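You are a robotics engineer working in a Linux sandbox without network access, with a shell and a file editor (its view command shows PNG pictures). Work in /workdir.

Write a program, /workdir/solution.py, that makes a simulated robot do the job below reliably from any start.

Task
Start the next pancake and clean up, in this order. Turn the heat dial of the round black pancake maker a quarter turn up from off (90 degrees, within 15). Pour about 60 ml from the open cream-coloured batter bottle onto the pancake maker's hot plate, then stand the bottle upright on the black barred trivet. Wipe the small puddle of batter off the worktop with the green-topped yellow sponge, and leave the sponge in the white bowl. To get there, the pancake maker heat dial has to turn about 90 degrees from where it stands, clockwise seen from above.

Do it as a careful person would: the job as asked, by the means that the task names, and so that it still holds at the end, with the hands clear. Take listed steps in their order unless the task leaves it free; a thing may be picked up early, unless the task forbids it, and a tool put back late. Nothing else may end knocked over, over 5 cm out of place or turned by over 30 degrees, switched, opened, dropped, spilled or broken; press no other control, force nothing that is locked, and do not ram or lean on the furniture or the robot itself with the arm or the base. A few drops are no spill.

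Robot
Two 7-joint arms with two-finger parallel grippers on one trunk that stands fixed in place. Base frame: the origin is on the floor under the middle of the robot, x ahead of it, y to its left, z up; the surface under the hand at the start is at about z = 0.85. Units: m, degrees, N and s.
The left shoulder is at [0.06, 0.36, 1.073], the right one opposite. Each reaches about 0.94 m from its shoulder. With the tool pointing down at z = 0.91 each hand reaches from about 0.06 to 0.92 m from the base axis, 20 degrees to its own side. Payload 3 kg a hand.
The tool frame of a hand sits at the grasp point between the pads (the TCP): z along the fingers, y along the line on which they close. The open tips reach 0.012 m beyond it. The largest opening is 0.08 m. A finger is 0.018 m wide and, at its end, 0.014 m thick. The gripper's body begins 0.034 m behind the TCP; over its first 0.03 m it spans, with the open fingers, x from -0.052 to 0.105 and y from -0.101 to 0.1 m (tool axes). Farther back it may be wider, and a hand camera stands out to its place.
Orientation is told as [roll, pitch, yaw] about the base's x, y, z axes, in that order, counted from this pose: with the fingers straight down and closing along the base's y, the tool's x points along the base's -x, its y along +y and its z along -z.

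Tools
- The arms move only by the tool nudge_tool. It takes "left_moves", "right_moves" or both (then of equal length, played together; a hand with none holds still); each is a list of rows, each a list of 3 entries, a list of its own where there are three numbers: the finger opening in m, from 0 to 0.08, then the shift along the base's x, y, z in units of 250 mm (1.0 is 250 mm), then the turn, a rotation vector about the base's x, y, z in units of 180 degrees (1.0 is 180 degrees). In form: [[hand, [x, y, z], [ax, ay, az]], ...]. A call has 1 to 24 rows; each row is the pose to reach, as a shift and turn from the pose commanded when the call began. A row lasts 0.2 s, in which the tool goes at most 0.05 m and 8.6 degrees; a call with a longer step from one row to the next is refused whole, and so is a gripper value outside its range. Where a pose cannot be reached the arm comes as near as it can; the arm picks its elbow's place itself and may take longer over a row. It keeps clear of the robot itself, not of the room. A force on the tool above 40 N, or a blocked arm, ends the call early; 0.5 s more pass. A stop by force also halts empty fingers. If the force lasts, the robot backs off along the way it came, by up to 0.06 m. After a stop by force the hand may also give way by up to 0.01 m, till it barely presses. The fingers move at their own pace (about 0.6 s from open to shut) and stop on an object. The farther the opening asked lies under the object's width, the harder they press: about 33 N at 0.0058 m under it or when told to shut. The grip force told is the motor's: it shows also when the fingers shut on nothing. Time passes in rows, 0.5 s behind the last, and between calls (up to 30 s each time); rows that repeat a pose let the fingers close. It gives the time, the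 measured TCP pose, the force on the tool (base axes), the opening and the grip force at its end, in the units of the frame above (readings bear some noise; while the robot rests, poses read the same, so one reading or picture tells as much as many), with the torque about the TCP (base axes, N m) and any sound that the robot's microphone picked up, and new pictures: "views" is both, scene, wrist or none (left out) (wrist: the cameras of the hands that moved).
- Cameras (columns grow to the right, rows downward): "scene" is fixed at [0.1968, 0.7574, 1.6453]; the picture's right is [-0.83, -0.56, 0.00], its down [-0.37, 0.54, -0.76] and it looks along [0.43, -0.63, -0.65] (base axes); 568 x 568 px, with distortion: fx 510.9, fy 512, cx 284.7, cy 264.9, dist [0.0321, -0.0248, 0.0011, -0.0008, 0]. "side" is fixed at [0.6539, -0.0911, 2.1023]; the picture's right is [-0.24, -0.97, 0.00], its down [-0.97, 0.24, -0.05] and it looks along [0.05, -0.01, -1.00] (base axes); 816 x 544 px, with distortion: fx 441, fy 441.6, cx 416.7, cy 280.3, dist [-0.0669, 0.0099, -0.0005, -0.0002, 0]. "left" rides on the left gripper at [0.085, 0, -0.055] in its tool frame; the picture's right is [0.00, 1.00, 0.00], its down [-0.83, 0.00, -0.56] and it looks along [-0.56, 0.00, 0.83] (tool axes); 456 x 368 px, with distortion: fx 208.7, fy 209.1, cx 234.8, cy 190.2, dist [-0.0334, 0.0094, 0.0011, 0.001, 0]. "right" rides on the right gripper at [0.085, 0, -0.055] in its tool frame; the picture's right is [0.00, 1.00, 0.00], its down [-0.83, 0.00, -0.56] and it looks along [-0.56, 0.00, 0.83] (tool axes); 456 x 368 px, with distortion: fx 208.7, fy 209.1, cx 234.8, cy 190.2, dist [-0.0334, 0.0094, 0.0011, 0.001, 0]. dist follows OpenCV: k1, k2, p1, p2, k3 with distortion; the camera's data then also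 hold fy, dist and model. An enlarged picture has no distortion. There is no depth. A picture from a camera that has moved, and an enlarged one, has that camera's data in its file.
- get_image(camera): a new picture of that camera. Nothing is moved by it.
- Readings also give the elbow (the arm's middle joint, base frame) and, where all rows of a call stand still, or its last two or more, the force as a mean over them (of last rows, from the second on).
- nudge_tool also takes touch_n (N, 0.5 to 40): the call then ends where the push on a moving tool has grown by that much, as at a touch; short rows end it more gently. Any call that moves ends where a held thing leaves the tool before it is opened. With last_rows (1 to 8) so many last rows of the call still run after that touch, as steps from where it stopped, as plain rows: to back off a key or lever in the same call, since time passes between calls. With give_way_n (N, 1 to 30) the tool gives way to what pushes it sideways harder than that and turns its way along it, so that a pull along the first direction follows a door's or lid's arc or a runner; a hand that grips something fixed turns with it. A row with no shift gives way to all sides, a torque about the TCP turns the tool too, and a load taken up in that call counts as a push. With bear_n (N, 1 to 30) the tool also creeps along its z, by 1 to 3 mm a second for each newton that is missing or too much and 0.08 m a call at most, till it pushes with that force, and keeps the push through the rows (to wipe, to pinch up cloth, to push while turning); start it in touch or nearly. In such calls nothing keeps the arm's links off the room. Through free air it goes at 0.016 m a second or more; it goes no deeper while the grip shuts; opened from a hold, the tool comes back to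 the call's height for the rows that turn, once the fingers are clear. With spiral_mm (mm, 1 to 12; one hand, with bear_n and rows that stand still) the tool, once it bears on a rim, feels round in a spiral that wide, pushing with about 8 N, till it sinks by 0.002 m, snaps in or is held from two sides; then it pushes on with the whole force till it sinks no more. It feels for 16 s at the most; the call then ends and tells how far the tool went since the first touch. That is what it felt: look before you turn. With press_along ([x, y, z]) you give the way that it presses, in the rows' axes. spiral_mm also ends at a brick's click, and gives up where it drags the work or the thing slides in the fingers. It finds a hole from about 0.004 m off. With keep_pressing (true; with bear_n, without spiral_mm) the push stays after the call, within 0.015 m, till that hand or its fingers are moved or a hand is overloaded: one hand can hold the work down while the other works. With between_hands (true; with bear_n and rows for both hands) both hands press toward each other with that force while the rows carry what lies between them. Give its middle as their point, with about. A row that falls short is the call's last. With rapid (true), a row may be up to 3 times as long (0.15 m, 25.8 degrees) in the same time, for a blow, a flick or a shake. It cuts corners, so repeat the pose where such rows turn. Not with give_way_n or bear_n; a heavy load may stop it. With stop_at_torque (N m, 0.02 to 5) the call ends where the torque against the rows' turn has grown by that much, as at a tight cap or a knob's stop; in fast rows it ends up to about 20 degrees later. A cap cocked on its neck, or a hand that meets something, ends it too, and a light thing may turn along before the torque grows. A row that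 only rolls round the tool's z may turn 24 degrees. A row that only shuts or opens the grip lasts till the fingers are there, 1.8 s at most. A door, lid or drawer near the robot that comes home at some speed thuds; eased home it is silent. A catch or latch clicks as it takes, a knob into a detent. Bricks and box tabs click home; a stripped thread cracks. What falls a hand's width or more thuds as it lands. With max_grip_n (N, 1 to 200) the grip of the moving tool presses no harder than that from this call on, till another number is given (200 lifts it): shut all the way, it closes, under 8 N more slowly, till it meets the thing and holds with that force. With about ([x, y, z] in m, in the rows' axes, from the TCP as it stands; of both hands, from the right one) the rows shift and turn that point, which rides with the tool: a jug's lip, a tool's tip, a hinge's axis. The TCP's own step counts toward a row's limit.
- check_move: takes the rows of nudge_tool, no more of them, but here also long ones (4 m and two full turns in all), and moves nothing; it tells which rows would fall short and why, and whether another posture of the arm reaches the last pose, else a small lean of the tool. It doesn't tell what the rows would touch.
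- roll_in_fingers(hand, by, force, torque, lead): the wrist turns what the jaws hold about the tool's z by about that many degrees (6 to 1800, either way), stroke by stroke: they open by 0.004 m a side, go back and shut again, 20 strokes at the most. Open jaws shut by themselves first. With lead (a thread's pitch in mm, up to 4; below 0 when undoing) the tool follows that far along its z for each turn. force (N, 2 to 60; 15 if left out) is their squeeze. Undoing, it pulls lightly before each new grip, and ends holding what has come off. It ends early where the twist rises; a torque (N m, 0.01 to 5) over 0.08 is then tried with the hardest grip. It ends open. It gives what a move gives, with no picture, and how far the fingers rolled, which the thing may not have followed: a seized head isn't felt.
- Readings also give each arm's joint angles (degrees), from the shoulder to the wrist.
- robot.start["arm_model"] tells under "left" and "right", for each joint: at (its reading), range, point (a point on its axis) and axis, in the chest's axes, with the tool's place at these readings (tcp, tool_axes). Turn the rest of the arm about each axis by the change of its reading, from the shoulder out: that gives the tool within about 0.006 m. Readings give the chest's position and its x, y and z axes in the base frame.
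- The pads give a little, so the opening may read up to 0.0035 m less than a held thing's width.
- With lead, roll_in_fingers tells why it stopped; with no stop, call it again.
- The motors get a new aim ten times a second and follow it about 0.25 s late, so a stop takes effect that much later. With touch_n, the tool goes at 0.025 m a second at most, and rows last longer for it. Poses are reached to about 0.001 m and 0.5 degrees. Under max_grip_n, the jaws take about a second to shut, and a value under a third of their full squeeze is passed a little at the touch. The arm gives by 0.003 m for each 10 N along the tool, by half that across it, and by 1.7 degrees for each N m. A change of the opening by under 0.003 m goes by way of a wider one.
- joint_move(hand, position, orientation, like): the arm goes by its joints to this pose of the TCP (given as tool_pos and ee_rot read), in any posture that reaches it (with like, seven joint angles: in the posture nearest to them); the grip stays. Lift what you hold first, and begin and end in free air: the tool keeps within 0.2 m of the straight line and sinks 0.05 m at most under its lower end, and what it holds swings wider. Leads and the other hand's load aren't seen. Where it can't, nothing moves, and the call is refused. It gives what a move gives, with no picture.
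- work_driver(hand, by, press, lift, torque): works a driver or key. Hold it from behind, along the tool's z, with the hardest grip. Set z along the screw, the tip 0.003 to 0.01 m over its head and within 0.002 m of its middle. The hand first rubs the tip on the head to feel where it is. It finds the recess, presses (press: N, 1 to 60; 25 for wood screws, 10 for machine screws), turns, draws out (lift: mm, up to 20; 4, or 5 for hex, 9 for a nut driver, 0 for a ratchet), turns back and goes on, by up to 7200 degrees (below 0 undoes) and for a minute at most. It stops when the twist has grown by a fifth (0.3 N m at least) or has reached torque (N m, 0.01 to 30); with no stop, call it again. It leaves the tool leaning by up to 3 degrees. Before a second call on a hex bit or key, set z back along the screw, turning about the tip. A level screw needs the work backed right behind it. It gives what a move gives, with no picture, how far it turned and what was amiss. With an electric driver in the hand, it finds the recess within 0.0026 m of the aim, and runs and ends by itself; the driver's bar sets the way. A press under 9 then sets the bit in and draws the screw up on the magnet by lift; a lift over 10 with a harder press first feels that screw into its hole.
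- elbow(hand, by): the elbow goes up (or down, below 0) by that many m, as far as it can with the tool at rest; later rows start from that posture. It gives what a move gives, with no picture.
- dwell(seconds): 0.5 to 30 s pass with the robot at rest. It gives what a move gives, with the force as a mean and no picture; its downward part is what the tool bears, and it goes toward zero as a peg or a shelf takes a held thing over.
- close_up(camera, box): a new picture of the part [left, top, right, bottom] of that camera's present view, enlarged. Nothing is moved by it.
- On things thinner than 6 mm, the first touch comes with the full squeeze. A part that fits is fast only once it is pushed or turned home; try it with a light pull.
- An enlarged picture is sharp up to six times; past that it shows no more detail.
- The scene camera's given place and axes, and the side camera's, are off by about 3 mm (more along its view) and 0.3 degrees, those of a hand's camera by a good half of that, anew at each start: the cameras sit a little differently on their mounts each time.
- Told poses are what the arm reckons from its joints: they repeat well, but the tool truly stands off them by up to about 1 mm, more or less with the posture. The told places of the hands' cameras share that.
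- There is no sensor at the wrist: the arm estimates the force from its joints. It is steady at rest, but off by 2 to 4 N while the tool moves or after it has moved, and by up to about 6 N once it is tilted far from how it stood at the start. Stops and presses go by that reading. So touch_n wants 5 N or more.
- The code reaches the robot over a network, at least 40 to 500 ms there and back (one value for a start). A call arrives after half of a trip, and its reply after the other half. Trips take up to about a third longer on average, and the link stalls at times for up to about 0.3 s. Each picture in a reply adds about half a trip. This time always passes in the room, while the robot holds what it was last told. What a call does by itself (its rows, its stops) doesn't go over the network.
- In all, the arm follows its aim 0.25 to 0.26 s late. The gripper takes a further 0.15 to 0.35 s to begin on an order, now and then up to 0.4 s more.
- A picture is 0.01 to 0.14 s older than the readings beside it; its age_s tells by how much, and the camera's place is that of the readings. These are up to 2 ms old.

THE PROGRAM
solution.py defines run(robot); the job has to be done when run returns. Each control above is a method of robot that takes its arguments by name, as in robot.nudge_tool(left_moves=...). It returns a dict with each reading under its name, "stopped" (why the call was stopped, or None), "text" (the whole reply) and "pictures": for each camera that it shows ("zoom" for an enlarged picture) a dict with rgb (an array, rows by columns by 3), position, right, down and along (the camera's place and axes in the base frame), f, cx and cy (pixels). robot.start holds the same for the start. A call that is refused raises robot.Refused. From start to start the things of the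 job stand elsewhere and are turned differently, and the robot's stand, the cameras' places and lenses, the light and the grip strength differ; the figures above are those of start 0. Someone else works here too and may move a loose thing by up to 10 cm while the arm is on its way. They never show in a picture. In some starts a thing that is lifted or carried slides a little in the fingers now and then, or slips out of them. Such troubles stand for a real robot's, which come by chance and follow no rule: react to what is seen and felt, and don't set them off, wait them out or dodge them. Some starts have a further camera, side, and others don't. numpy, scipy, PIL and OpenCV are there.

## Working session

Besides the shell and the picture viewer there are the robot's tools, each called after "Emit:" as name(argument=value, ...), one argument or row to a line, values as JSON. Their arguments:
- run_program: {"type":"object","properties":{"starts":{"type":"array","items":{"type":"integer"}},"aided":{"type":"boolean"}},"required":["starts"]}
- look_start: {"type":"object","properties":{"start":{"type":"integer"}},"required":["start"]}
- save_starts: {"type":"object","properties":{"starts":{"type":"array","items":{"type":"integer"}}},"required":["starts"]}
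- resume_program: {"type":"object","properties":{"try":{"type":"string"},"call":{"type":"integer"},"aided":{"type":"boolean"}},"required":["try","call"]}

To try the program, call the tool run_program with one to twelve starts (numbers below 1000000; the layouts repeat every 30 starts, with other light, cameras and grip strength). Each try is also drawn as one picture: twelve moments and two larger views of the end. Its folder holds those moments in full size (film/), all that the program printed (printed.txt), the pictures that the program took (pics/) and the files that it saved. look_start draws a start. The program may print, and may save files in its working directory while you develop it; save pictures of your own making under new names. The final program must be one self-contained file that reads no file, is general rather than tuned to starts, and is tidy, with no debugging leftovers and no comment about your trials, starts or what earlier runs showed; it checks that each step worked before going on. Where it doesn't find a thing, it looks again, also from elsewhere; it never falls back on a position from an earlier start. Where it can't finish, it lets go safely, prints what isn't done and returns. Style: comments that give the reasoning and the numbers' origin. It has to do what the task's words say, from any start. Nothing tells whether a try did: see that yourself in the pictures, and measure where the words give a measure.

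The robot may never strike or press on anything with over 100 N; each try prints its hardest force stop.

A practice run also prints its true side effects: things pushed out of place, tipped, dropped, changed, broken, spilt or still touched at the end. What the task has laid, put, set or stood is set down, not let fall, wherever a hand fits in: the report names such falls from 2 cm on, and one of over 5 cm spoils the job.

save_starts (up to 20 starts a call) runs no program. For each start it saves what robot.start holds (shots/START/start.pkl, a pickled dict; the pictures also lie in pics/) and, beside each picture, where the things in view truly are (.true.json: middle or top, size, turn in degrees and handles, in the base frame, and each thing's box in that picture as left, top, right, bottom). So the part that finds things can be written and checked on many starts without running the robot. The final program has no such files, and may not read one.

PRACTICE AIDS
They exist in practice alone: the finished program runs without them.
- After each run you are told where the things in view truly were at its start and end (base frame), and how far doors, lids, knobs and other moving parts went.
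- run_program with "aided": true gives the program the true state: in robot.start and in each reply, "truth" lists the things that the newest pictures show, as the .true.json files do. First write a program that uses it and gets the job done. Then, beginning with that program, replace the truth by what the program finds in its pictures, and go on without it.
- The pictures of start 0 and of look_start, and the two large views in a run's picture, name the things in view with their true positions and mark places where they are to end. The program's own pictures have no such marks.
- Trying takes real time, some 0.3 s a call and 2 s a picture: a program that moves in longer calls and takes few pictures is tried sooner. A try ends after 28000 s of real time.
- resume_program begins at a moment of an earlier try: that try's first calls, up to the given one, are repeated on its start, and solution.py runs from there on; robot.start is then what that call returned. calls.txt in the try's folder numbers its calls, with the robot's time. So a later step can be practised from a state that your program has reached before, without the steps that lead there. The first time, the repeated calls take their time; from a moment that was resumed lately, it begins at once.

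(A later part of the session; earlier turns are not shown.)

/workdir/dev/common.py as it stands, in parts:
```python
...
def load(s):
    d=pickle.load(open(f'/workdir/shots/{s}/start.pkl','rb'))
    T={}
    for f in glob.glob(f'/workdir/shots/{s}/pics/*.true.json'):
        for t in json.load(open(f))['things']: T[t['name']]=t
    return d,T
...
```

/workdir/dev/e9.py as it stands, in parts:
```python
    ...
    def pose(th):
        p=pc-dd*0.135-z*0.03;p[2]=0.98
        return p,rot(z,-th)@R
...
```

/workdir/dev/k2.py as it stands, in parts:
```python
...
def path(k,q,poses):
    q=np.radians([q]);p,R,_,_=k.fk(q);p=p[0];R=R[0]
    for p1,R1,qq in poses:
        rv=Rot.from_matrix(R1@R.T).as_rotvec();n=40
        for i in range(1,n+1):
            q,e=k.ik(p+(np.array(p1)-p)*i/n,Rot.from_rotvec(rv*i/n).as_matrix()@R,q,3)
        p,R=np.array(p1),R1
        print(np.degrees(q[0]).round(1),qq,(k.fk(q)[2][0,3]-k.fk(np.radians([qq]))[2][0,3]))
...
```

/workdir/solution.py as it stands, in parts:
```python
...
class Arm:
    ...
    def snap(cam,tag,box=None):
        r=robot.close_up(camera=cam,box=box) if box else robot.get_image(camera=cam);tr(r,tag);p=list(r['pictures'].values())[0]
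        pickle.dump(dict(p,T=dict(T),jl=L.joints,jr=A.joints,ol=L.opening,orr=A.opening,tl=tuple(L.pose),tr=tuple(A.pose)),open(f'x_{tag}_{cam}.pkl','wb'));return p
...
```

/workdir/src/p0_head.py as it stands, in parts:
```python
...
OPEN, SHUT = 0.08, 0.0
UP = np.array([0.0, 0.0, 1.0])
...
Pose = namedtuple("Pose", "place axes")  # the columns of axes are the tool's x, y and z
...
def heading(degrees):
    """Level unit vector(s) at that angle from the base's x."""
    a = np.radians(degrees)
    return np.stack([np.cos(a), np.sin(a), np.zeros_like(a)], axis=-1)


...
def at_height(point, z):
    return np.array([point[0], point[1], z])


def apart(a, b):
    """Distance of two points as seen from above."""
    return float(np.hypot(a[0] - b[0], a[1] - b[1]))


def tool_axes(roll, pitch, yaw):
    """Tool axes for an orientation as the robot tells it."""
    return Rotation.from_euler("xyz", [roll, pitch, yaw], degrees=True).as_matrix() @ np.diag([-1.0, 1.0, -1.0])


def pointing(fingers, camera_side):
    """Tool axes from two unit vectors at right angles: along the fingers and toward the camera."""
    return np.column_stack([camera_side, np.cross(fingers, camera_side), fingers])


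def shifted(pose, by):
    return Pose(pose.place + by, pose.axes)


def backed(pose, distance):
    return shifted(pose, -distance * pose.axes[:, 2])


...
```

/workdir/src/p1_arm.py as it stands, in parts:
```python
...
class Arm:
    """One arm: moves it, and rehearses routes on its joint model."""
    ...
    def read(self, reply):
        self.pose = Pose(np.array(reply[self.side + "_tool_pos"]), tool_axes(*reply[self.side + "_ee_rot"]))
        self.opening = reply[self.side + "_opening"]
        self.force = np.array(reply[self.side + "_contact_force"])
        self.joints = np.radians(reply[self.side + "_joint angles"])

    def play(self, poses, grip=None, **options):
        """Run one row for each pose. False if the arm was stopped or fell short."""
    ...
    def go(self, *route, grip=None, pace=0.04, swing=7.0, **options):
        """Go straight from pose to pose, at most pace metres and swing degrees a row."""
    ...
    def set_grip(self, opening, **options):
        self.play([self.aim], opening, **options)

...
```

```bash
cd /workdir && cat dev/e10.py && cat dev/common.py && cat dev/lev.py
```

```text
import pickle,itertools
def level_grip(foot,az): return Pose(foot+0.095*UP-0.022*heading(az),pointing(heading(az),UP))
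def project(p,X):
    c=(np.array(X,float)-p['position'])@np.array([p['right'],p['down'],p['along']]).T
    x,y=c[...,0]/c[...,2],c[...,1]/c[...,2];k1,k2,p1,p2,k3=p.get('dist',np.zeros(5));r2=x*x+y*y
    k=1+r2*(k1+r2*(k2+r2*k3))
    return np.stack([p['f']*(x*k+2*p1*x*y+p2*(r2+2*x*x))+p['cx'],p.get('fy',p['f'])*(y*k+p1*(r2+2*y*y)+2*p2*x*y)+p['cy']],-1)
def run(robot):
    L=Arm(robot,'left');A=Arm(robot,'right');T={}
    def tr(r,tag):
        t=r['truth'];t=t.get('things',t) if isinstance(t,dict) else t
        for x in t:
            o=T.get(x['name'])
            if o and 'centre' in x and (np.linalg.norm(np.subtract(o['centre'],x['centre']))>0.002 or abs(o.get('tilt',0)-x.get('tilt',0))>1): print('   moved',tag,x['name'],o['centre'],x['centre'],x.get('tilt'),'rel',((np.array(x['centre'])-A.pose.place)@A.pose.axes).round(4))
            T[x['name']]=x
    tr(robot.start,'start')
    def snap(cam,tag,box=None):
        r=robot.close_up(camera=cam,box=box) if box else robot.get_image(camera=cam);tr(r,tag);p=list(r['pictures'].values())[0]
        pickle.dump(dict(p,T=dict(T),jl=L.joints,jr=A.joints,ol=L.opening,orr=A.opening,tl=tuple(L.pose),tr=tuple(A.pose)),open(f'x_{tag}_{cam}.pkl','wb'));return p
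    pickle.dump({k:v for k,v in robot.start.items() if k!='pictures'},open('x_start.pkl','wb'))
    real=robot.nudge_tool
    class W:
        start=robot.start
        def nudge_tool(s,**k):
            r=real(**k)
            ex=[l for l in r['text'].split('\n') if not l.startswith(('left_','right_','chest','t:')) and 'joints allow' not in l]
            sd='left' if 'left_moves' in k else 'right'
            print(r['t'],sd,r[sd+'_tool_pos'],r[sd+'_opening'],r[sd+'_gripper_force'],r[sd+'_contact_force'],r['stopped'] or '',ex or '');return r
    L.robot=A.robot=W()
    c=lambda n:np.array(T[n]['centre'])
    A.go(viewpoint(np.array([.62,-.33,.85]),.52,18,0));L.go(viewpoint(np.array([.62,.28,.85]),.52,18,0))
    snap('left','s1');snap('right','s1');snap('scene','s1')
    pv=at_height(c('pancake maker')+[-.151,.046,0],DIAL_HEIGHT);pc=at_height(c('pancake maker')+.023*heading(-17),.916)
    look=viewpoint(pv,.17,23.4,-17)
    def dial(tag):
        L.go(look,grip=OPEN);p=snap('left',tag);u,v=project(p,pv).astype(int).tolist();snap('left',tag+'z',[u-74,v-60,u+74,v+60])
    dial('d0')
    ax=unit(np.array([.38,-.116,-.918]));g=Pose(pv-ax*.0195,pointing(ax,heading(253)))
    L.go(backed(g,.08),backed(g,.02),grip=.03);L.go(g,pace=.008);L.set_grip(0,max_grip_n=15)
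    g=Pose(g.place,turn(ax,90)@g.axes);L.go(g);L.set_grip(.03,max_grip_n=200);L.go(backed(g,.08));dial('d1')
    L.go(shifted(L.aim,.15*UP),viewpoint(pc,.4,20,-60));snap('left','park')
    def obs(bottle=True,sponge=True):
        o=[(*pc[:2],.165,.916),(*pv[:2],.06,.905),(*c('trivet')[:2],.09,.868),(*c('cereal bowl')[:2],.075,.918),(*(c('pancake maker')+[.096,-.395,0])[:2],.128,.872)]
        if sponge: o+=[(*c('sponge')[:2],.055,.882)]
        if bottle: b=c('batter bottle');o+=[(*b[:2],.042,b[2]+.076),(*b[:2],.022,b[2]+.106)]
        return o
    def pick(R,o,cap,cost):
        r=A.rehearse(R,o);i=int(np.argmax(np.minimum(r,cap)-cost));print('# pick',i,r[i].round(3));return i
    via=Pose(np.array([.5,-.15,1.2]),tool_axes(0,0,110));home=Pose(np.array([.5,-.3,1.22]),tool_axes(0,0,0))
    st=Pose(at_height(pc+[-.03,-.135,0],1.045),pointing(heading(0),UP));tl=Pose(st.place,turn([1,0,0],-95)@st.axes)
    az=np.arange(-80,21,10);R=[]
    for a in az:
        g=level_grip(at_height(c('batter bottle'),.85),a);R.append([via,shifted(backed(g,.1),.2*UP),backed(g,.1),g,shifted(g,.1*UP),st,tl,st])
    i=pick(R,obs(False),.02,abs(az+35)*1e-4);a=az[i]
    G=lambda:level_grip(at_height(c('batter bottle'),.85),a)
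    A.go(*R[i][:2]);snap('right','b0');snap('scene','b0')
    A.go(shifted(backed(G(),.1),.2*UP),shifted(backed(G(),.1),.09*UP));snap('right','b1')
    A.go(shifted(backed(G(),.1),.09*UP),backed(G(),.1));snap('right','b2')
    A.go(backed(G(),.1),backed(G(),.05));snap('right','b3')
    A.go(backed(G(),.05),G(),pace=.008);snap('right','b4');A.set_grip(0);snap('right','b5')
    A.go(shifted(A.aim,.1*UP),pace=.015);snap('right','b6')
    A.go(st,pace=.025);snap('right','b7')
    A.go(Pose(st.place,turn([1,0,0],-60)@st.axes),swing=5);snap('right','b8');A.go(st,swing=5);snap('right','b9');snap('scene','b9')
    az=np.arange(-110,-19,10);R=[]
    for a in az:
        g=level_grip(at_height(c('trivet'),.868),a);R.append([shifted(g,.08*UP),g,backed(g,.07),shifted(backed(g,.07),.22*UP),via,home])
    i=pick(R,obs(False),.03,abs(az+70)*1e-4);a=az[i]
    G=lambda:level_grip(at_height(c('trivet'),.868),a)
    A.go(R[i][0],pace=.025,swing=5);snap('right','t0');snap('scene','t0');snap('left','t0')
    A.go(shifted(G(),.08*UP),shifted(G(),.02*UP),pace=.015);snap('right','t1')
    A.go(shifted(G(),-.008*UP),pace=.0015,touch_n=6);A.set_grip(OPEN)
    A.go(backed(A.aim,.07),pace=.01);snap('right','t2');A.go(shifted(A.aim,.22*UP));snap('right','t3');A.go(via,home)
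    pud=at_height(c('pancake maker')+[-.13,-.40,0],.85)
    pl=viewpoint(pud,.40,15,0);A.go(pl);p=snap('right','w0')
    def yaw(p):
        s=c('sponge');g=np.arange(-.08,.08,.001);X,Y=np.meshgrid(g,g);im=cv2.remap(p['rgb'],project(p,np.dstack([X+s[0],Y+s[1],X*0+.882])).astype(np.float32),None,1).astype(float)
        m=(im[...,1]>1.25*im[...,0]);w,v=np.linalg.eigh(np.cov(X[m],Y[m]));return (bearing(v[:,1])+90)%180-90
    sy=yaw(p);C=list(itertools.product([0,180],[0,-15,15,-30,30]))
    SG=lambda k:Pose(at_height(c('sponge'),.874),tool_axes(0,k[1],sy+k[0]))
    R=[[Pose(at_height(SG(k).place,1.17),SG(k).axes),SG(k)] for k in C]
    i=pick(R,obs(sponge=False),.03,np.array([abs(k[0]+sy)*2e-5+abs(k[1])*3e-4 for k in C]));k=C[i];print('# sponge',sy,k)
    A.go(R[i][0],shifted(SG(k),.12*UP));p=snap('right','w1');sy+=(yaw(p)-sy+90)%180-90
    A.go(shifted(SG(k),.12*UP),shifted(SG(k),.04*UP));snap('right','w2');A.go(SG(k),pace=.012);A.set_grip(0,max_grip_n=12);snap('right','w3')
    A.go(shifted(A.aim,.1*UP));snap('right','w4')
    C=[0,30,-30,60,-60,90,120,150,180];R=[]
    for y in C:
        g=Pose(pud+.024*UP,tool_axes(0,k[1],y));R.append([shifted(g,.1*UP),shifted(g,[0,.07,0]),shifted(g,[0,-.07,0])])
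    i=pick(R,obs(sponge=False),.03,np.abs(np.array(C)-sy-k[0])*1e-4);y=C[i];g=Pose(pud+.024*UP,tool_axes(0,k[1],y))
    chk=viewpoint(pud-.03*heading(y),.2,20,y)
    for n in range(2):
        sg=1-2*n
        A.go(shifted(g,[0,.065*sg,.06]),shifted(g,[0,.065*sg,.004]));A.play([A.aim]*4,bear_n=7);A.aim=A.pose
        A.go(shifted(A.aim,[0,-.11*sg,0]),pace=.01,bear_n=7);A.aim=A.pose
        A.go(shifted(A.aim,.08*UP),chk);snap('right',f'w{5+n}')
    bw=c('cereal bowl');a0=bearing(bw-[.06,-.36,0])
    C=list(itertools.product([0,10,20,30,40],[-50,-25,0,25,50],[0,180]))
    BG=lambda k:Pose(at_height(c('cereal bowl'),.905+k[0]*.0006),turn(heading(a0+k[1]-90),k[0])@tool_axes(0,0,a0+k[1]+k[2]))
    up=Pose(at_height(pud,1.17),tool_axes(0,0,y));mid=lambda k:Pose(at_height(.4*pud+.6*bw,1.15),between(Pose(pud,tool_axes(0,0,70)),BG(k),.7).axes)
    R=[[up,mid(k),shifted(BG(k),.12*UP),BG(k)] for k in C];o=obs(sponge=False);del o[3]
    i=pick(R,o,.04,np.array([k[0]*3e-4+abs(k[1])*1e-5+k[2]*1e-5 for k in C]));k=C[i];print('# bowl',k)
    A.go(*R[i][:3]);snap('right','o0');snap('scene','o0');A.go(shifted(BG(k),.12*UP),shifted(BG(k),.03*UP))
    A.go(shifted(BG(k),-.02*UP),pace=.002,touch_n=5);snap('right','o1');A.set_grip(.072,max_grip_n=200);snap('right','o2')
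    A.go(shifted(A.aim,.12*UP),pace=.02);snap('right','o3');A.go(mid(k),up);snap('right','o4');snap('scene','o4')
    print('\n'*2500)
import pickle,json,glob,numpy as np,cv2
def load(s):
    d=pickle.load(open(f'/workdir/shots/{s}/start.pkl','rb'))
    T={}
    for f in glob.glob(f'/workdir/shots/{s}/pics/*.true.json'):
        for t in json.load(open(f))['things']: T[t['name']]=t
    return d,T
def sheet(ims,cols,size,path,labels=None):
    w,h=size
    rows=(len(ims)+cols-1)//cols
    S=np.zeros((rows*h,cols*w,3),np.uint8)
    for i,im in enumerate(ims):
        k=min(w/im.shape[1],h/im.shape[0])
        im=cv2.resize(im,None,fx=k,fy=k,interpolation=cv2.INTER_AREA if k<1 else cv2.INTER_CUBIC)[:h,:w].copy()
        if labels: cv2.putText(im,str(labels[i]),(4,18),0,0.6,(255,0,0),2)
        S[i//cols*h:i//cols*h+im.shape[0],i%cols*w:i%cols*w+im.shape[1]]=im
    cv2.imwrite(path,S[...,::-1])
def K(p): return np.array([[p['f'],0,p['cx']],[0,p.get('fy',p['f']),p['cy']],[0,0,1.]])
def axes(p): return np.array([p['right'],p['down'],p['along']])
def rays(p,uv):
    uv=np.array(uv,float).reshape(-1,1,2)
    n=cv2.undistortPoints(uv,K(p),np.array(p.get('dist',np.zeros(5)),float)).reshape(-1,2)
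    d=np.c_[n,np.ones(len(n))]@axes(p)
    return d/np.linalg.norm(d,axis=1)[:,None]
def proj(p,X):
    c=(np.array(X,float).reshape(-1,3)-p['position'])@axes(p).T
    return cv2.projectPoints(c,np.zeros(3),np.zeros(3),K(p),np.array(p.get('dist',np.zeros(5)),float))[0].reshape(-1,2)
def tri(obs):
    A=np.zeros((3,3));b=np.zeros(3)
    for p,uv in obs:
        d=rays(p,uv)[0];M=np.eye(3)-np.outer(d,d);A+=M;b+=M@p['position']
    return np.linalg.solve(A,b)
def P(run,n): return pickle.load(open(glob.glob(f'/workdir/runs/{run:03d}_*')[0]+f'/x_{n}.pkl','rb'))
def Q(run,s,n): return pickle.load(open(f'/workdir/runs/{run:03d}_start{s}/x_{n}.pkl','rb'))
def gam(im,g=0.5): return (255*(im/255.)**g).astype(np.uint8)
import numpy as np, cv2
from scipy import ndimage as ndi
from scipy.optimize import least_squares
SPOKES=np.c_[np.cos(np.radians(np.arange(0,360,2))),np.sin(np.radians(np.arange(0,360,2)))]
def polar(image,centre,radii):
    uv=(np.asarray(centre)+radii[:,None,None]*SPOKES).astype(np.float32)
    return cv2.remap(image,uv,None,cv2.INTER_LINEAR,borderMode=cv2.BORDER_REPLICATE)
def fit_circle(pts,guess,scale):
    f=least_squares(lambda c:np.linalg.norm(pts-c[:2],axis=1)-c[2],guess,loss='cauchy',f_scale=scale)
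    return f.x,np.abs(f.fun)<2*scale
def best_circle(image,centre,span,step,radii,cap):
    best=(-9,)
    for du in np.arange(-span,span+.01,step):
        for dv in np.arange(-span,span+.01,step):
            c=centre+[du,dv];P=polar(image,c,radii)
            s=np.clip(np.nan_to_num(P[4:]-P[:-4]),-cap/4,cap).mean(1);i=s.argmax()
            if s[i]>best[0]: best=(s[i],c[0],c[1],radii[i+2])
    return np.array(best[1:]),best[0]
def level(p,dbg=None):
    g=np.log(cv2.GaussianBlur(p['rgb'][...,1:].mean(2).astype(np.float32),(0,0),0.8)+10)
    f=p['f'];h,w=g.shape
    neck,s0=best_circle(g,np.array([w/2,h/2]),42,3,np.arange(f*.019/.10,f*.019/.068),0.25)
    for k in range(2):
        rr=neck[2]+np.arange(-5,5.01,.25);P=ndi.uniform_filter1d(polar(g,neck[:2],rr),3,axis=1,mode='wrap');D=P[8:]-P[:-8]
        ok=(P[-1]-P[0]>0.1)&(D.max(0)>0.05)
        neck,inl=fit_circle(neck[:2]+(rr[4:-4][D.argmax(0)][:,None]*SPOKES)[ok],neck,0.5)
    dn=f*.019/neck[2]
    A=np.array([p['right'],p['down'],p['along']]);v=A@[0,0,-1.];nadir=np.array([p['cx'],p['cy']])+f*v[:2]/v[2]
    mid=nadir+(neck[:2]-nadir)*dn/(dn+.125)
    V,U=np.indices(g.shape);gm=np.where(np.hypot(U-neck[0],V-neck[1])<neck[2]-4,g,np.nan).astype(np.float32)
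    ring,s1=best_circle(gm,mid,14,2,np.arange(f*.041/(dn+.17),f*.041/(dn+.10)),0.15)
    for k in range(3):
        px=ring[2]/41
        rr=ring[2]+px*np.arange(-3,3.01,.05);P=ndi.uniform_filter1d(polar(g,ring[:2],rr),3,axis=1,mode='wrap')
        seen=np.isfinite(polar(gm,ring[:2],rr[[90]])[0])
        out=np.isfinite(polar(gm,ring[:2],rr[[110]])[0])
        inner=P[10:25].mean(0);outer=P[90:110].min(0)
        film=out&(outer-inner>0.22)
        # film edge: outermost half-way crossing
        low=P[35:90].min(0);below=P[35:90]<(np.log((np.exp(low)+np.exp(outer))/2))
        edge=rr[89-below[::-1].argmax(0)]
        top=P[35:85].max(0);glint=seen&~film&(top-np.maximum(inner,P[85:92].mean(0))>0.15)
        # a glint's inner flank is 0.9 mm inside the wall, that of a thin film at the wall
        peak=rr[35+P[35:85].argmax(0)]
        C=polar(p['rgb'].astype(np.float32),ring[:2],rr);blue=np.log(C[...,2]+5)-np.log(C[...,0]+5);blue=ndi.uniform_filter(blue,(9,5),mode='wrap')
        white=blue[35+P[35:85].argmax(0),np.arange(len(SPOKES))]-blue[10:25].mean(0)
        if film.sum()>20: glint&=ndi.minimum_filter1d(top,5,mode='wrap')>np.median(outer[film])+0.05
        r=np.where(film,edge,peak+0.55*px);ok=film|glint
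        ring,inl=fit_circle(ring[:2]+(r[:,None]*SPOKES)[ok],ring,0.6)
    if dbg is not None:
        im=cv2.resize(polar(p['rgb'],ring[:2],rr),None,fx=8,fy=.5,interpolation=cv2.INTER_LINEAR)
        for j in np.where(ok)[0]: im[int(np.clip((r[j]-rr[0])/px*10,0,59)),j*8+3:j*8+5]=(255,0,0) if film[j] else (0,0,255)
        im[0]=0,255,0;dbg.append(im)
    return f*.041/ring[2]-dn,dn,film.sum(),glint.sum(),inl.sum(),s0,s1,ring[:2]-mid
```

```bash
cd /workdir && python3 -c "
import sys;sys.path.insert(0,'dev')
from common import *
for s in [0,8,26,6,19]:
    d,T=load(s);print(s,T['batter bottle'])
print(T)
"; for s in 8 26 6 12; do echo == $s; grep -v '^$' runs/013_start$s/printed.txt | sed -n 10,32p | cut -c1-230; done
```

```text
0 {'name': 'batter bottle', 'centre': [0.541, 0.017, 0.956], 'size': [0.084, 0.084, 0.212], 'yaw': -113.0, 'tilt': 0, 'foot_top_z': [0.85, 1.062], 'box': [-2, 28, 134, 114]}
8 {'name': 'batter bottle', 'centre': [0.482, -0.083, 0.956], 'size': [0.084, 0.084, 0.212], 'yaw': -86.0, 'tilt': 0, 'foot_top_z': [0.85, 1.062], 'box': [-2, -4, 111, 77]}
26 {'name': 'batter bottle', 'centre': [0.461, -0.073, 0.956], 'size': [0.084, 0.084, 0.212], 'yaw': -116.0, 'tilt': 0, 'foot_top_z': [0.85, 1.062], 'box': [26, 75, 152, 157]}
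6 {'name': 'batter bottle', 'centre': [0.484, -0.143, 0.956], 'size': [0.084, 0.084, 0.212], 'yaw': -179.0, 'tilt': 0, 'foot_top_z': [0.85, 1.062], 'box': [-2, -3, 95, 29]}
19 {'name': 'batter bottle', 'centre': [0.443, -0.135, 0.956], 'size': [0.084, 0.084, 0.212], 'yaw': -119.0, 'tilt': 0, 'foot_top_z': [0.85, 1.062], 'box': [-2, -3, 78, 24]}
{'pancake maker heat dial': {'name': 'pancake maker heat dial', 'centre': [0.556, 0.342, 0.894], 'handles': [[0.554, 0.342, 0.898]], 'moves': 'turns', 'axis': [0.38, -0.12, -0.92], 'pivot': [0.558, 0.341, 0.888], 'now': 0.0, 'shut_open': [0.0, 180.0], 'box': [342, 61, 365, 84]}, 'batter bottle': {'name': 'batter bottle', 'centre': [0.443, -0.135, 0.956], 'size': [0.084, 0.084, 0.212], 'yaw': -119.0, 'tilt': 0, 'foot_top_z': [0.85, 1.062], 'box': [-2, -3, 78, 24]}, 'pancake maker': {'name': 'pancake maker', 'centre': [0.709, 0.295, 0.883], 'size': [0.367, 0.321, 0.066], 'yaw': 163.0, 'tilt': 0, 'foot_top_z': [0.85, 0.916], 'box': [225, 47, 387, 229]}, 'trivet': {'name': 'trivet', 'centre': [0.51, -0.3, 0.859], 'size': [0.18, 0.18, 0.018], 'yaw': -180.0, 'tilt': 0, 'foot_top_z': [0.85, 0.868], 'box': [-2, 14, 29, 101]}, 'sponge': {'name': 'sponge', 'centre': [0.64, -0.2, 0.866], 'corners': [[0.595, -0.23, 0.853], [0.685, -0.23, 0.853], [0.685, -0.17, 0.853], [0.595, -0.17, 0.879]], 'top_z': 0.882, 'box': [27, 94, 89, 147]}, 'cereal bowl': {'name': 'cereal bowl', 'centre': [0.732, -0.379, 0.884], 'size': [0.15, 0.148, 0.068], 'yaw': -133.0, 'tilt': 0, 'foot_top_z': [0.85, 0.918], 'box': [-2, 144, 28, 204]}}
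== 8
20.9 left [0.6137, 0.2896, 0.9747] 0.0797 0.1 [-0.8, 0.0, -0.1]  
24.2 left [0.7391, 0.2966, 1.2139] 0.0797 0.0 [1.0, -0.3, -1.3]  ['left hand out of reach, approached as far as the arm can: row 11 (row 11: the arm is stretched; short by 0.01 m and 2.0 degrees)']
# pick 4 0.024
30.0 right [0.4364, -0.0662, 1.1686] 0.08 0.1 [3.9, -0.4, 0.2]  
31.8 right [0.3884, -0.0046, 1.1449] 0.08 0.2 [5.4, -3.2, -0.2]  
33.5 right [0.3879, -0.0042, 1.0353] 0.08 0.1 [4.3, -1.4, -0.2]  
35.2 right [0.3882, -0.0044, 0.9455] 0.08 0.0 [3.0, -0.7, -0.6]  
36.6 right [0.4267, -0.0359, 0.9451] 0.08 0.0 [3.6, -0.1, -0.4]  
39.0 right [0.465, -0.0687, 0.9449] 0.08 0.2 [2.2, 0.3, -1.5]  
40.7 right [0.4651, -0.0684, 0.9451] 0.0 0.1 [4.2, -2.2, -1.2] stopped in row 1 (right hand): the held thing left the tool; the commanded pose is now the measured one ['stopped in row 1 (right hand): the held thing left the tool; 
   moved b5 batter bottle [0.483, -0.084, 0.956] [0.507, -0.102, 0.956] 0 rel [ 0.0109 -0.0008  0.0537]
42.9 right [0.4651, -0.068, 1.0452] 0.0 20.3 [3.8, -1.2, -4.0]  
46.5 right [0.7515, 0.1031, 1.0451] 0.0 20.1 [2.9, 0.0, -0.5]  
   moved b7 batter bottle [0.507, -0.102, 0.956] [0.525, -0.107, 0.956] 0 rel [-0.0896  0.2115 -0.225 ]
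49.9 right [0.7508, 0.1031, 1.0452] 0.0 20.3 [4.8, -0.4, -1.8]  
53.3 right [0.7514, 0.1029, 1.0455] 0.0 20.2 [3.6, 1.0, -1.4]  
# pick 4 0.036
58.5 right [0.5528, -0.3296, 1.0434] 0.0 21.2 [4.7, -1.9, -1.2]  
   moved t0 batter bottle [0.525, -0.108, 0.956] [0.276, -0.357, 0.077] 91 rel [-0.9664  0.2696 -0.0685]
   moved t0 batter bottle [0.276, -0.357, 0.077] [0.239, -0.393, 0.043] 90 rel [-1.0004  0.3166 -0.0472]
   moved t0 batter bottle [0.239, -0.393, 0.043] [0.241, -0.397, 0.042] 90 rel [-1.0014  0.3161 -0.0428]
60.6 right [0.5525, -0.3292, 0.9834] 0.0 20.6 [4.4, -2.2, -0.5]  
   moved t1 batter bottle [0.241, -0.397, 0.042] [0.239, -0.395, 0.042] 90 rel [-0.9414  0.3172 -0.0448]
== 26
21.0 left [0.5632, 0.2902, 0.9745] 0.0799 0.1 [-1.5, -0.1, 0.7]  
24.3 left [0.6975, 0.2963, 1.2184] 0.0799 0.0 [-0.4, -1.5, 0.7]  
# pick 4 0.024
30.1 right [0.4241, -0.0616, 1.1691] 0.0799 0.0 [-2.9, -0.9, -0.1]  
32.1 right [0.3674, 0.0058, 1.1451] 0.0799 0.0 [-4.1, -2.5, 1.6]  
34.0 right [0.3672, 0.0058, 1.0352] 0.0799 0.1 [-3.3, -2.6, 3.0]  
35.6 right [0.3673, 0.006, 0.945] 0.0799 0.0 [-4.0, -2.4, 2.3]  
37.0 right [0.405, -0.0266, 0.9453] 0.0799 0.1 [-3.8, -2.6, 1.6]  
39.5 right [0.4441, -0.0589, 0.9451] 0.0799 0.1 [-5.1, -0.6, 0.5]  
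   moved b4 batter bottle [0.461, -0.073, 0.956] [0.463, -0.074, 0.956] 0 rel [ 0.0109 -0.0005  0.0242]
41.5 right [0.4436, -0.0593, 0.945] 0.0 22.6 [-2.8, -1.5, 0.9] stopped in row 1 (right hand): the held thing left the tool; the commanded pose is now the measured one ['stopped in row 1 (right hand): the held thing left the tool; 
   moved b5 batter bottle [0.463, -0.074, 0.956] [0.485, -0.094, 0.956] 0 rel [ 0.011  -0.0002  0.054 ]
43.7 right [0.4439, -0.0594, 1.0442] 0.0 22.7 [-2.8, -1.6, 1.2]  
47.2 right [0.7004, 0.103, 1.0448] 0.0 22.4 [-4.3, -2.2, 3.0]  
   moved b7 batter bottle [0.485, -0.094, 0.956] [0.505, -0.096, 0.957] 1 rel [-0.0884  0.1986 -0.1956]
50.4 right [0.7006, 0.1034, 1.0446] 0.0 22.9 [-3.5, -2.4, 2.3]  
53.9 right [0.7006, 0.1034, 1.0452] 0.0 22.8 [-3.1, -2.4, 3.0]  
   moved b9 batter bottle [0.505, -0.095, 0.956] [0.506, -0.097, 0.956] 0 rel [-0.0882  0.201  -0.1945]
# pick 1 0.036
59.3 right [0.5334, -0.3803, 1.0431] 0.0 22.0 [-0.2, -1.5, -2.5]  ['the right forearm leant on something, up to 6 N']
   moved t0 batter bottle [0.506, -0.097, 0.956] [0.439, -0.225, 0.956] 0 rel [-0.0871  0.1197 -0.1368]
   moved t0 sponge [0.452, -0.259, 0.866] [0.464, -0.294, 0.866] None rel [-0.1771  0.0832 -0.0731]
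61.2 right [0.5346, -0.378, 1.0368] 0.0 22.4 [-0.7, -2.4, -1.9] stopped in row 4 (right hand): the arm was blocked (forearm on something outside); the commanded pose is now the measured one ['the right forearm leant on something, 
== 6
22.3 left [0.6133, 0.2896, 0.9743] 0.08 0.0 [0.3, -1.8, -0.2]  
26.0 left [0.7393, 0.2957, 1.2125] 0.08 0.0 [1.1, 0.3, -0.5]  ['left hand out of reach, approached as far as the arm can: row 11 (row 11: the arm is stretched; short by 0.01 m and 2.0 degrees)']
# pick 4 0.024
32.1 right [0.4374, -0.1009, 1.1687] 0.08 0.1 [1.5, 1.9, 1.5]  
33.9 right [0.3898, -0.0649, 1.1447] 0.08 0.0 [0.5, 2.8, -1.2]  
35.9 right [0.39, -0.065, 1.0349] 0.08 0.0 [1.0, 4.8, -0.3]  
37.6 right [0.3905, -0.0648, 0.9454] 0.08 0.0 [-0.1, 3.5, 0.4]  
39.1 right [0.4286, -0.0969, 0.9449] 0.08 0.1 [-0.1, 5.3, 0.0]  
41.7 right [0.4667, -0.1289, 0.9448] 0.08 0.2 [0.0, 3.5, 1.2]  
43.7 right [0.4664, -0.1288, 0.9447] 0.0784 23.0 [-0.4, 3.5, 2.2]  
46.0 right [0.4673, -0.1292, 1.045] 0.0784 22.6 [1.4, 5.0, -5.2]  
   moved b6 batter bottle [0.484, -0.144, 0.956] [0.485, -0.144, 1.056] 0 rel [ 0.011  -0.      0.0231]
50.9 right [0.751, 0.1035, 1.045] 0.0784 22.8 [0.4, 3.4, -4.8]  
   moved b7 batter bottle [0.485, -0.144, 1.056] [0.774, 0.103, 1.056] 0 rel [0.011  0.0006 0.023 ]
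54.4 right [0.7509, 0.1034, 1.0452] 0.0784 22.9 [0.7, 2.4, -5.8]  
   moved b8 batter bottle [0.774, 0.103, 1.056] [0.774, 0.113, 1.051] 60 rel [0.0112 0.0002 0.0231]
57.9 right [0.7505, 0.1033, 1.0454] 0.0784 23.2 [0.1, 3.8, -5.4]  
   moved b9 batter bottle [0.774, 0.113, 1.051] [0.774, 0.103, 1.056] 0 rel [0.0106 0.0004 0.0235]
# pick 4 0.036
64.3 right [0.5399, -0.4582, 1.0438] 0.0784 23.1 [-0.4, 4.1, -5.1]  
65.3 right [0.5309, -0.4813, 1.0435] 0.0784 22.8 [0.1, 3.8, -4.1]  
   moved t0 batter bottle [0.774, 0.103, 1.057] [0.539, -0.502, 1.054] 0 rel [ 0.0106 -0.0005  0.0222]
67.8 right [0.5309, -0.4807, 0.9838] 0.0784 22.9 [1.1, 2.8, -4.6]  
== 12
21.5 left [0.514, 0.3399, 0.9749] 0.0799 0.2 [1.1, -0.2, 0.3]  
24.6 left [0.6471, 0.347, 1.2178] 0.0799 0.0 [0.1, -0.3, -0.6]  
# pick 4 0.024
30.4 right [0.3967, -0.0651, 1.1693] 0.0799 0.0 [4.0, -0.3, -0.1]  
32.3 right [0.3191, -0.0016, 1.1458] 0.0799 0.1 [3.2, 1.0, 1.2]  
34.0 right [0.3192, -0.0013, 1.0342] 0.0799 0.0 [5.0, 0.1, 2.1]  
35.6 right [0.3195, -0.0019, 0.9448] 0.0799 0.0 [5.5, -0.9, 1.1]  
37.0 right [0.3575, -0.0344, 0.9446] 0.0799 0.0 [4.4, -1.0, -0.4]  
39.3 right [0.3959, -0.066, 0.9441] 0.0799 0.1 [5.2, -1.2, 0.9]  
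41.2 right [0.396, -0.0657, 0.9445] 0.0767 40.1 [6.1, -0.9, -0.6]  
   moved b5 batter bottle [0.413, -0.08, 0.956] [0.415, -0.081, 0.956] 0 rel [ 0.0115 -0.0005  0.0244]
43.4 right [0.3967, -0.0663, 1.0449] 0.0767 40.3 [3.4, -1.0, -5.9]  
   moved b6 batter bottle [0.415, -0.081, 0.956] [0.415, -0.081, 1.056] 0 rel [ 0.0111 -0.0006  0.0234]
47.0 right [0.6507, 0.1533, 1.0441] 0.0737 38.1 [2.6, -2.0, -2.9]  
   moved b7 batter bottle [0.415, -0.081, 1.056] [0.681, 0.154, 1.054] 5 rel [ 0.0098 -0.0006  0.0303]
50.2 right [0.651, 0.1527, 1.0449] 0.0734 38.2 [5.5, -4.7, -4.8]  
   moved b8 batter bottle [0.681, 0.154, 1.054] [0.681, 0.161, 1.05] 61 rel [0.0098 0.0003 0.03  ]
53.5 right [0.6505, 0.1532, 1.0441] 0.0734 37.8 [3.8, -2.3, -5.1]  
   moved b9 batter bottle [0.681, 0.161, 1.05] [0.681, 0.154, 1.054] 5 rel [ 0.0099 -0.0008  0.0305]
# pick 4 0.036
59.1 right [0.4392, -0.3442, 1.0429] 0.0734 37.1 [4.9, -0.1, -3.9]  
   moved t0 batter bottle [0.681, 0.154, 1.054] [0.45, -0.373, 1.052] 5 rel [ 0.0091 -0.0003  0.0308]
61.2 right [0.4393, -0.3442, 0.9831] 0.0734 38.3 [2.2, 0.1, -4.6]  
```

```bash
cd /workdir && ls view | head -100; cat dev/e9.py | head -80; cat dev/lib0.py
```

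```text
a.png
b.png
scenes0.png
scenes1.png
scenes2.png
sides0.png
wrists0.png
def run(robot):
    rng=np.random.default_rng(int(robot.start['left_tool_pos'][0]*1e4))
    NH=int(rng.integers(6,20))
    L=Arm(robot,'left');A=Arm(robot,'right')
    RL=rpy(0,34,70)
    pc=np.array([0.5,0.03,0.85]);watch=pc+[0,0.2,0.36]
    L.cam_to(watch+[0,0.2,0],RL,g=0.08)
    c=np.array([0.541,0.017,0.945])
    z=azv(-25);R=frame(z,UP)
    A.go([0.5,-0.15,1.2],rpy(0,0,110))
    A.go(c-z*0.08+UP*0.2,R,0.08)
    r=A.go(c-z*0.08,views='wrist');keep(r,'pre');bt(r)
    c[:2]=truth(r)['batter bottle']['centre'][:2]
    A.go(c-z*0.07)
    r=A.go(c-z*0.022,step=0.01)
    r=A.go(g=0,hold=2)
    r=A.go(A.p+UP*0.06,step=0.015,views='wrist');keep(r,'held');bt(r)
    az=0;z=azv(az);R=frame(z,UP);dd=azv(az+90)
    def pose(th):
        p=pc-dd*0.135-z*0.03;p[2]=0.98
        return p,rot(z,-th)@R
    r=A.go(*pose(0),step=0.025,views='wrist');bt(r)
    m=np.array(truth(r)['batter bottle']['centre'])+UP*0.106
    def level(n):
        L.cam_to(m+UP*0.11,RL)
        r=L.cam_to(m+UP*0.056,RL,views='wrist')
        r=zoom_at(robot,'left',r['pictures']['left'],m,60);keep(r,n)
    level('l0');L.cam_to(watch,RL)
    A.play([(*pose(a),0) for a in np.r_[5:81:5,83,85]])
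    print('# hold rows',NH)
    A.play([(*pose(a),0) for a in np.r_[87,89,90.5,[91.5]*NH,88,82]])
    A.play([(*pose(a),0) for a in np.r_[76:0:-6,0]])
    r=robot.get_image(camera='left');keep(r,'l1e')
    level('l1')
    robot.dwell(seconds=10)
    level('l2')
    print('\n'*2500)
import numpy as np, cv2, pickle
from scipy.spatial.transform import Rotation as Rot
R0=np.diag([-1.,1.,-1.])
def rpy(r,p,y): return Rot.from_euler('xyz',[r,p,y],degrees=True).as_matrix()@R0
def unit(v): v=np.asarray(v,float); return v/np.linalg.norm(v)
def rot(axis,deg): return Rot.from_rotvec(unit(axis)*np.radians(deg)).as_matrix()
CAM=np.array([0.085,0,-0.055])
N=[0]
def keep(r,name):
    for c,p in r['pictures'].items():
        N[0]+=1
        pickle.dump(p,open(f'x_{name}_{c}.pkl','wb'))
class Arm:
    def __init__(s,robot,side):
        s.robot=robot;s.side=side;s.take(robot.start);s.sync();s.g=min(0.08,s.open)
    def take(s,r):
        s.r=r;s.mp=np.array(r[s.side+'_tool_pos']);s.mR=rpy(*r[s.side+'_ee_rot']);s.open=r[s.side+'_opening']
        s.F=np.array(r[s.side+'_contact_force']);s.M=np.array(r[s.side+'_moment']);s.q=r[s.side+'_joint angles']
    def sync(s): s.p=s.mp.copy();s.R=s.mR.copy()
    def play(s,poses,**kw):
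        for i in range(0,len(poses),24):
            ch=poses[i:i+24]
            rows=[[float(g),((p-s.p)/0.25).tolist(),(Rot.from_matrix(R@s.R.T).as_rotvec()/np.pi).tolist()] for p,R,g in ch]
            r=s.robot.nudge_tool(**{s.side+'_moves':rows},**kw)
            s.take(r);s.p,s.R,s.g=ch[-1]
            ex=[l for l in r['text'].split('\n') if not l.startswith(('left_','right_','chest','t:')) and 'joints allow' not in l]
            if ex: print('   EXTRA',ex)
            if any('short' in l for l in ex): s.sync()
            if r['stopped']:
                print('STOP',r['stopped']);s.sync();return r
        return r
    def go(s,p=None,R=None,g=None,step=0.04,turn=7,hold=0,**kw):
        p=s.p if p is None else np.array(p,float);R=s.R if R is None else R;g=s.g if g is None else g
        rv=Rot.from_matrix(R@s.R.T).as_rotvec()
        n=max(1,int(np.ceil(max(np.linalg.norm(p-s.p)/step,np.degrees(np.linalg.norm(rv))/turn))))
        poses=[(s.p+(p-s.p)*k/n,Rot.from_rotvec(rv*k/n).as_matrix()@s.R,g) for k in range(1,n+1)]
        poses+=[poses[-1]]*hold
        r=s.play(poses,**kw)
        e=np.linalg.norm(s.mp-p);ea=np.degrees(np.linalg.norm(Rot.from_matrix(R@s.mR.T).as_rotvec()))
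        print(f"t={r['t']} {s.side} at {s.mp} err {e*1000:.1f}mm {ea:.1f}deg open {s.open} gf {r[s.side+'_gripper_force']} F {s.F} M {s.M} q {s.q}")
        return r
    def cam_to(s,c,R,**kw): return s.go(np.array(c)-R@CAM,R,**kw)
def truth(r): 
    t=r['truth']
    if isinstance(t,dict): t=t.get('things',t)
    return {x['name']:x for x in t}

def frame(z,x):
    z=unit(z);x=unit(np.array(x)-z*np.dot(x,z));return np.c_[x,np.cross(z,x),z]
def azv(a): return np.array([np.cos(np.radians(a)),np.sin(np.radians(a)),0])
UP=np.array([0,0,1.])
def bt(r):
    t=truth(r).get('batter bottle')
    if t: print('    bottle',t['centre'],'tilt',t.get('tilt'),t.get('foot_top_z'),{k:v for k,v in t.items() if k not in('name','centre','tilt','foot_top_z','size','yaw')})
CAM_AXES=np.array([[0,1,0],[-0.827,0,-0.562],[-0.562,0,0.827]]).T
def look(c,t,down):
    al=unit(np.array(t)-np.array(c));d=unit(np.array(down)-al*np.dot(down,al))
    return Rot.from_matrix(np.c_[np.cross(d,al),d,al]@CAM_AXES.T).as_matrix()
def K(p): return np.array([[p['f'],0,p['cx']],[0,p.get('fy',p['f']),p['cy']],[0,0,1.]])
def axes(p): return np.array([p['right'],p['down'],p['along']])
def proj(p,X):
    c=(np.array(X,float).reshape(-1,3)-p['position'])@axes(p).T
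    x,y=c[:,0]/c[:,2],c[:,1]/c[:,2];k1,k2,p1,p2,k3=p.get('dist',np.zeros(5));r2=x*x+y*y
    k=1+r2*(k1+r2*(k2+r2*k3))
    return np.c_[p['f']*(x*k+2*p1*x*y+p2*(r2+2*x*x))+p['cx'],p.get('fy',p['f'])*(y*k+p1*(r2+2*y*y)+2*p2*x*y)+p['cy']]
def pool(p,pc):
    g=np.arange(-0.14,0.1401,0.001);X,Y=np.meshgrid(g,g)
    uv=proj(p,np.c_[X.ravel()+pc[0],Y.ravel()+pc[1],np.full(X.size,0.917)]).astype(np.float32).reshape(*X.shape,2)
    im=cv2.remap(p['rgb'],uv,None,cv2.INTER_LINEAR)
    m=((im[...,0]>150)&(np.hypot(X,Y)<0.138)).astype(np.uint8)
    m=cv2.morphologyEx(m,cv2.MORPH_OPEN,cv2.getStructuringElement(cv2.MORPH_ELLIPSE,(13,13)))
    return m.sum()/100
from scipy.ndimage import map_coordinates, gaussian_filter
from scipy.optimize import minimize
def zoom_at(robot,cam,pic,X,half):
    u,v=proj(pic,X)[0]
    return robot.close_up(camera=cam,box=[int(u-half*1.24),int(v-half),int(u+half*1.24),int(v+half)])
def samp(g,uv): return map_coordinates(g,[uv[:,1],uv[:,0]],order=1,mode='nearest')
CIRC=np.array([azv(a) for a in range(0,360,4)])
def ringfit(p,m,Rin=0.040):
    g=np.log(gaussian_filter(p['rgb'].astype(float).mean(2),1.0)+10)
    def mouth(x):
        a=samp(g,proj(p,x+CIRC*0.0193));b=samp(g,proj(p,x+CIRC*0.0187));return -(a-b).mean()
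    c=[m+[a,b,h] for a in np.arange(-.004,.0041,.0005) for b in np.arange(-.004,.0041,.0005) for h in np.arange(-.004,.0041,.002)]
    x=min(c,key=mouth);x=minimize(mouth,x,method='Nelder-Mead',options=dict(initial_simplex=np.r_[[x],x+np.eye(3)*0.0004],xatol=1e-5)).x
    g=np.log(gaussian_filter(p['rgb'][...,2].astype(float),1.0)+10)
    def ring(y):
        a,b,c=[samp(g,proj(p,y+CIRC*(Rin+d))) for d in(-0.0014,0,0.0014)]
        return -np.clip(np.minimum(b-a,b-c),-0.05,0.3).mean()
    c=[x+[a,b,-h] for a in np.arange(-.004,.0041,.001) for b in np.arange(-.004,.0041,.001) for h in np.arange(.125,.21,.003)]
    y=min(c,key=ring);o=minimize(ring,y,method='Nelder-Mead',options=dict(initial_simplex=np.r_[[y],y+np.eye(3)*0.0005],xatol=1e-5))
    return x,o.x,-o.fun,(0.212-(x[2]-o.x[2]))*np.pi*0.041**2*1e6
```

```bash
cd /workdir && cat > dev/e11.py <<'EOF'
def level_grip(foot,az,short=0.022): return Pose(foot+0.095*UP-short*heading(az),pointing(heading(az),UP))
def run(robot):
    L=Arm(robot,'left');A=Arm(robot,'right');T={}
    rng=np.random.default_rng(int(robot.start['left_tool_pos'][0]*1e4+robot.start['pictures']['scene']['f']*100))
    def tr(r):
        t=r['truth'];t=t.get('things',t) if isinstance(t,dict) else t
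        for x in t: T[x['name']]=x
        b=T['batter bottle']
        return dict(yaw=b['yaw'],tilt=b['tilt'],rel=((np.array(b['centre'])-A.pose.place)@A.pose.axes).round(4).tolist())
    tr(robot.start);snap=lambda:tr(robot.get_image(camera='right'))
    c=lambda:at_height(T['batter bottle']['centre'],.85);home=c()
    L.go(Pose(np.array([.45,.6,1.25]),tool_axes(0,0,0)))
    via=Pose(np.array([.5,-.15,1.2]),tool_axes(0,0,110));g=level_grip(home,-40)
    if not A.go(via,shifted(backed(g,.06),.2*UP),backed(g,.06)): print('fail');return
    for n in range(14):
        a=float(rng.uniform(-55,-25))
        if n%2==0: a=(T['batter bottle']['yaw']-15+rng.uniform(-6,6)+55)%30-55
        short=rng.choice([.022,.016]);mg=rng.choice([200,16])
        g=level_grip(c(),a,short)
        if not A.go(backed(g,.025),pace=.02) or not A.go(g,pace=.006): print('fail');break
        s1=snap();A.play([g]*2,.064,max_grip_n=int(mg));o1=A.opening
        if o1>.068:
            h=level_grip(home,a)
            A.go(shifted(g,.006*UP),shifted(h,.006*UP),pace=.006);o2=A.opening
            A.read(robot.dwell(seconds=3));o3=A.opening;s2=snap()
            A.go(h,pace=.004)
        else: o2=o3=0;s2=snap()
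        print('D',dict(a=round(a,1),short=float(short),mg=int(mg),s1=s1,o=[o1,o2,o3],s2=s2))
        A.set_grip(OPEN,max_grip_n=200);A.go(backed(A.aim,.03),pace=.015)
        if s2['tilt']>15 or apart(c(),home)>.05: break
    print('\n'*2500)
EOF
cat src/p0_head.py src/p1_arm.py dev/e11.py > solution.py
```

```text
(no output)
```

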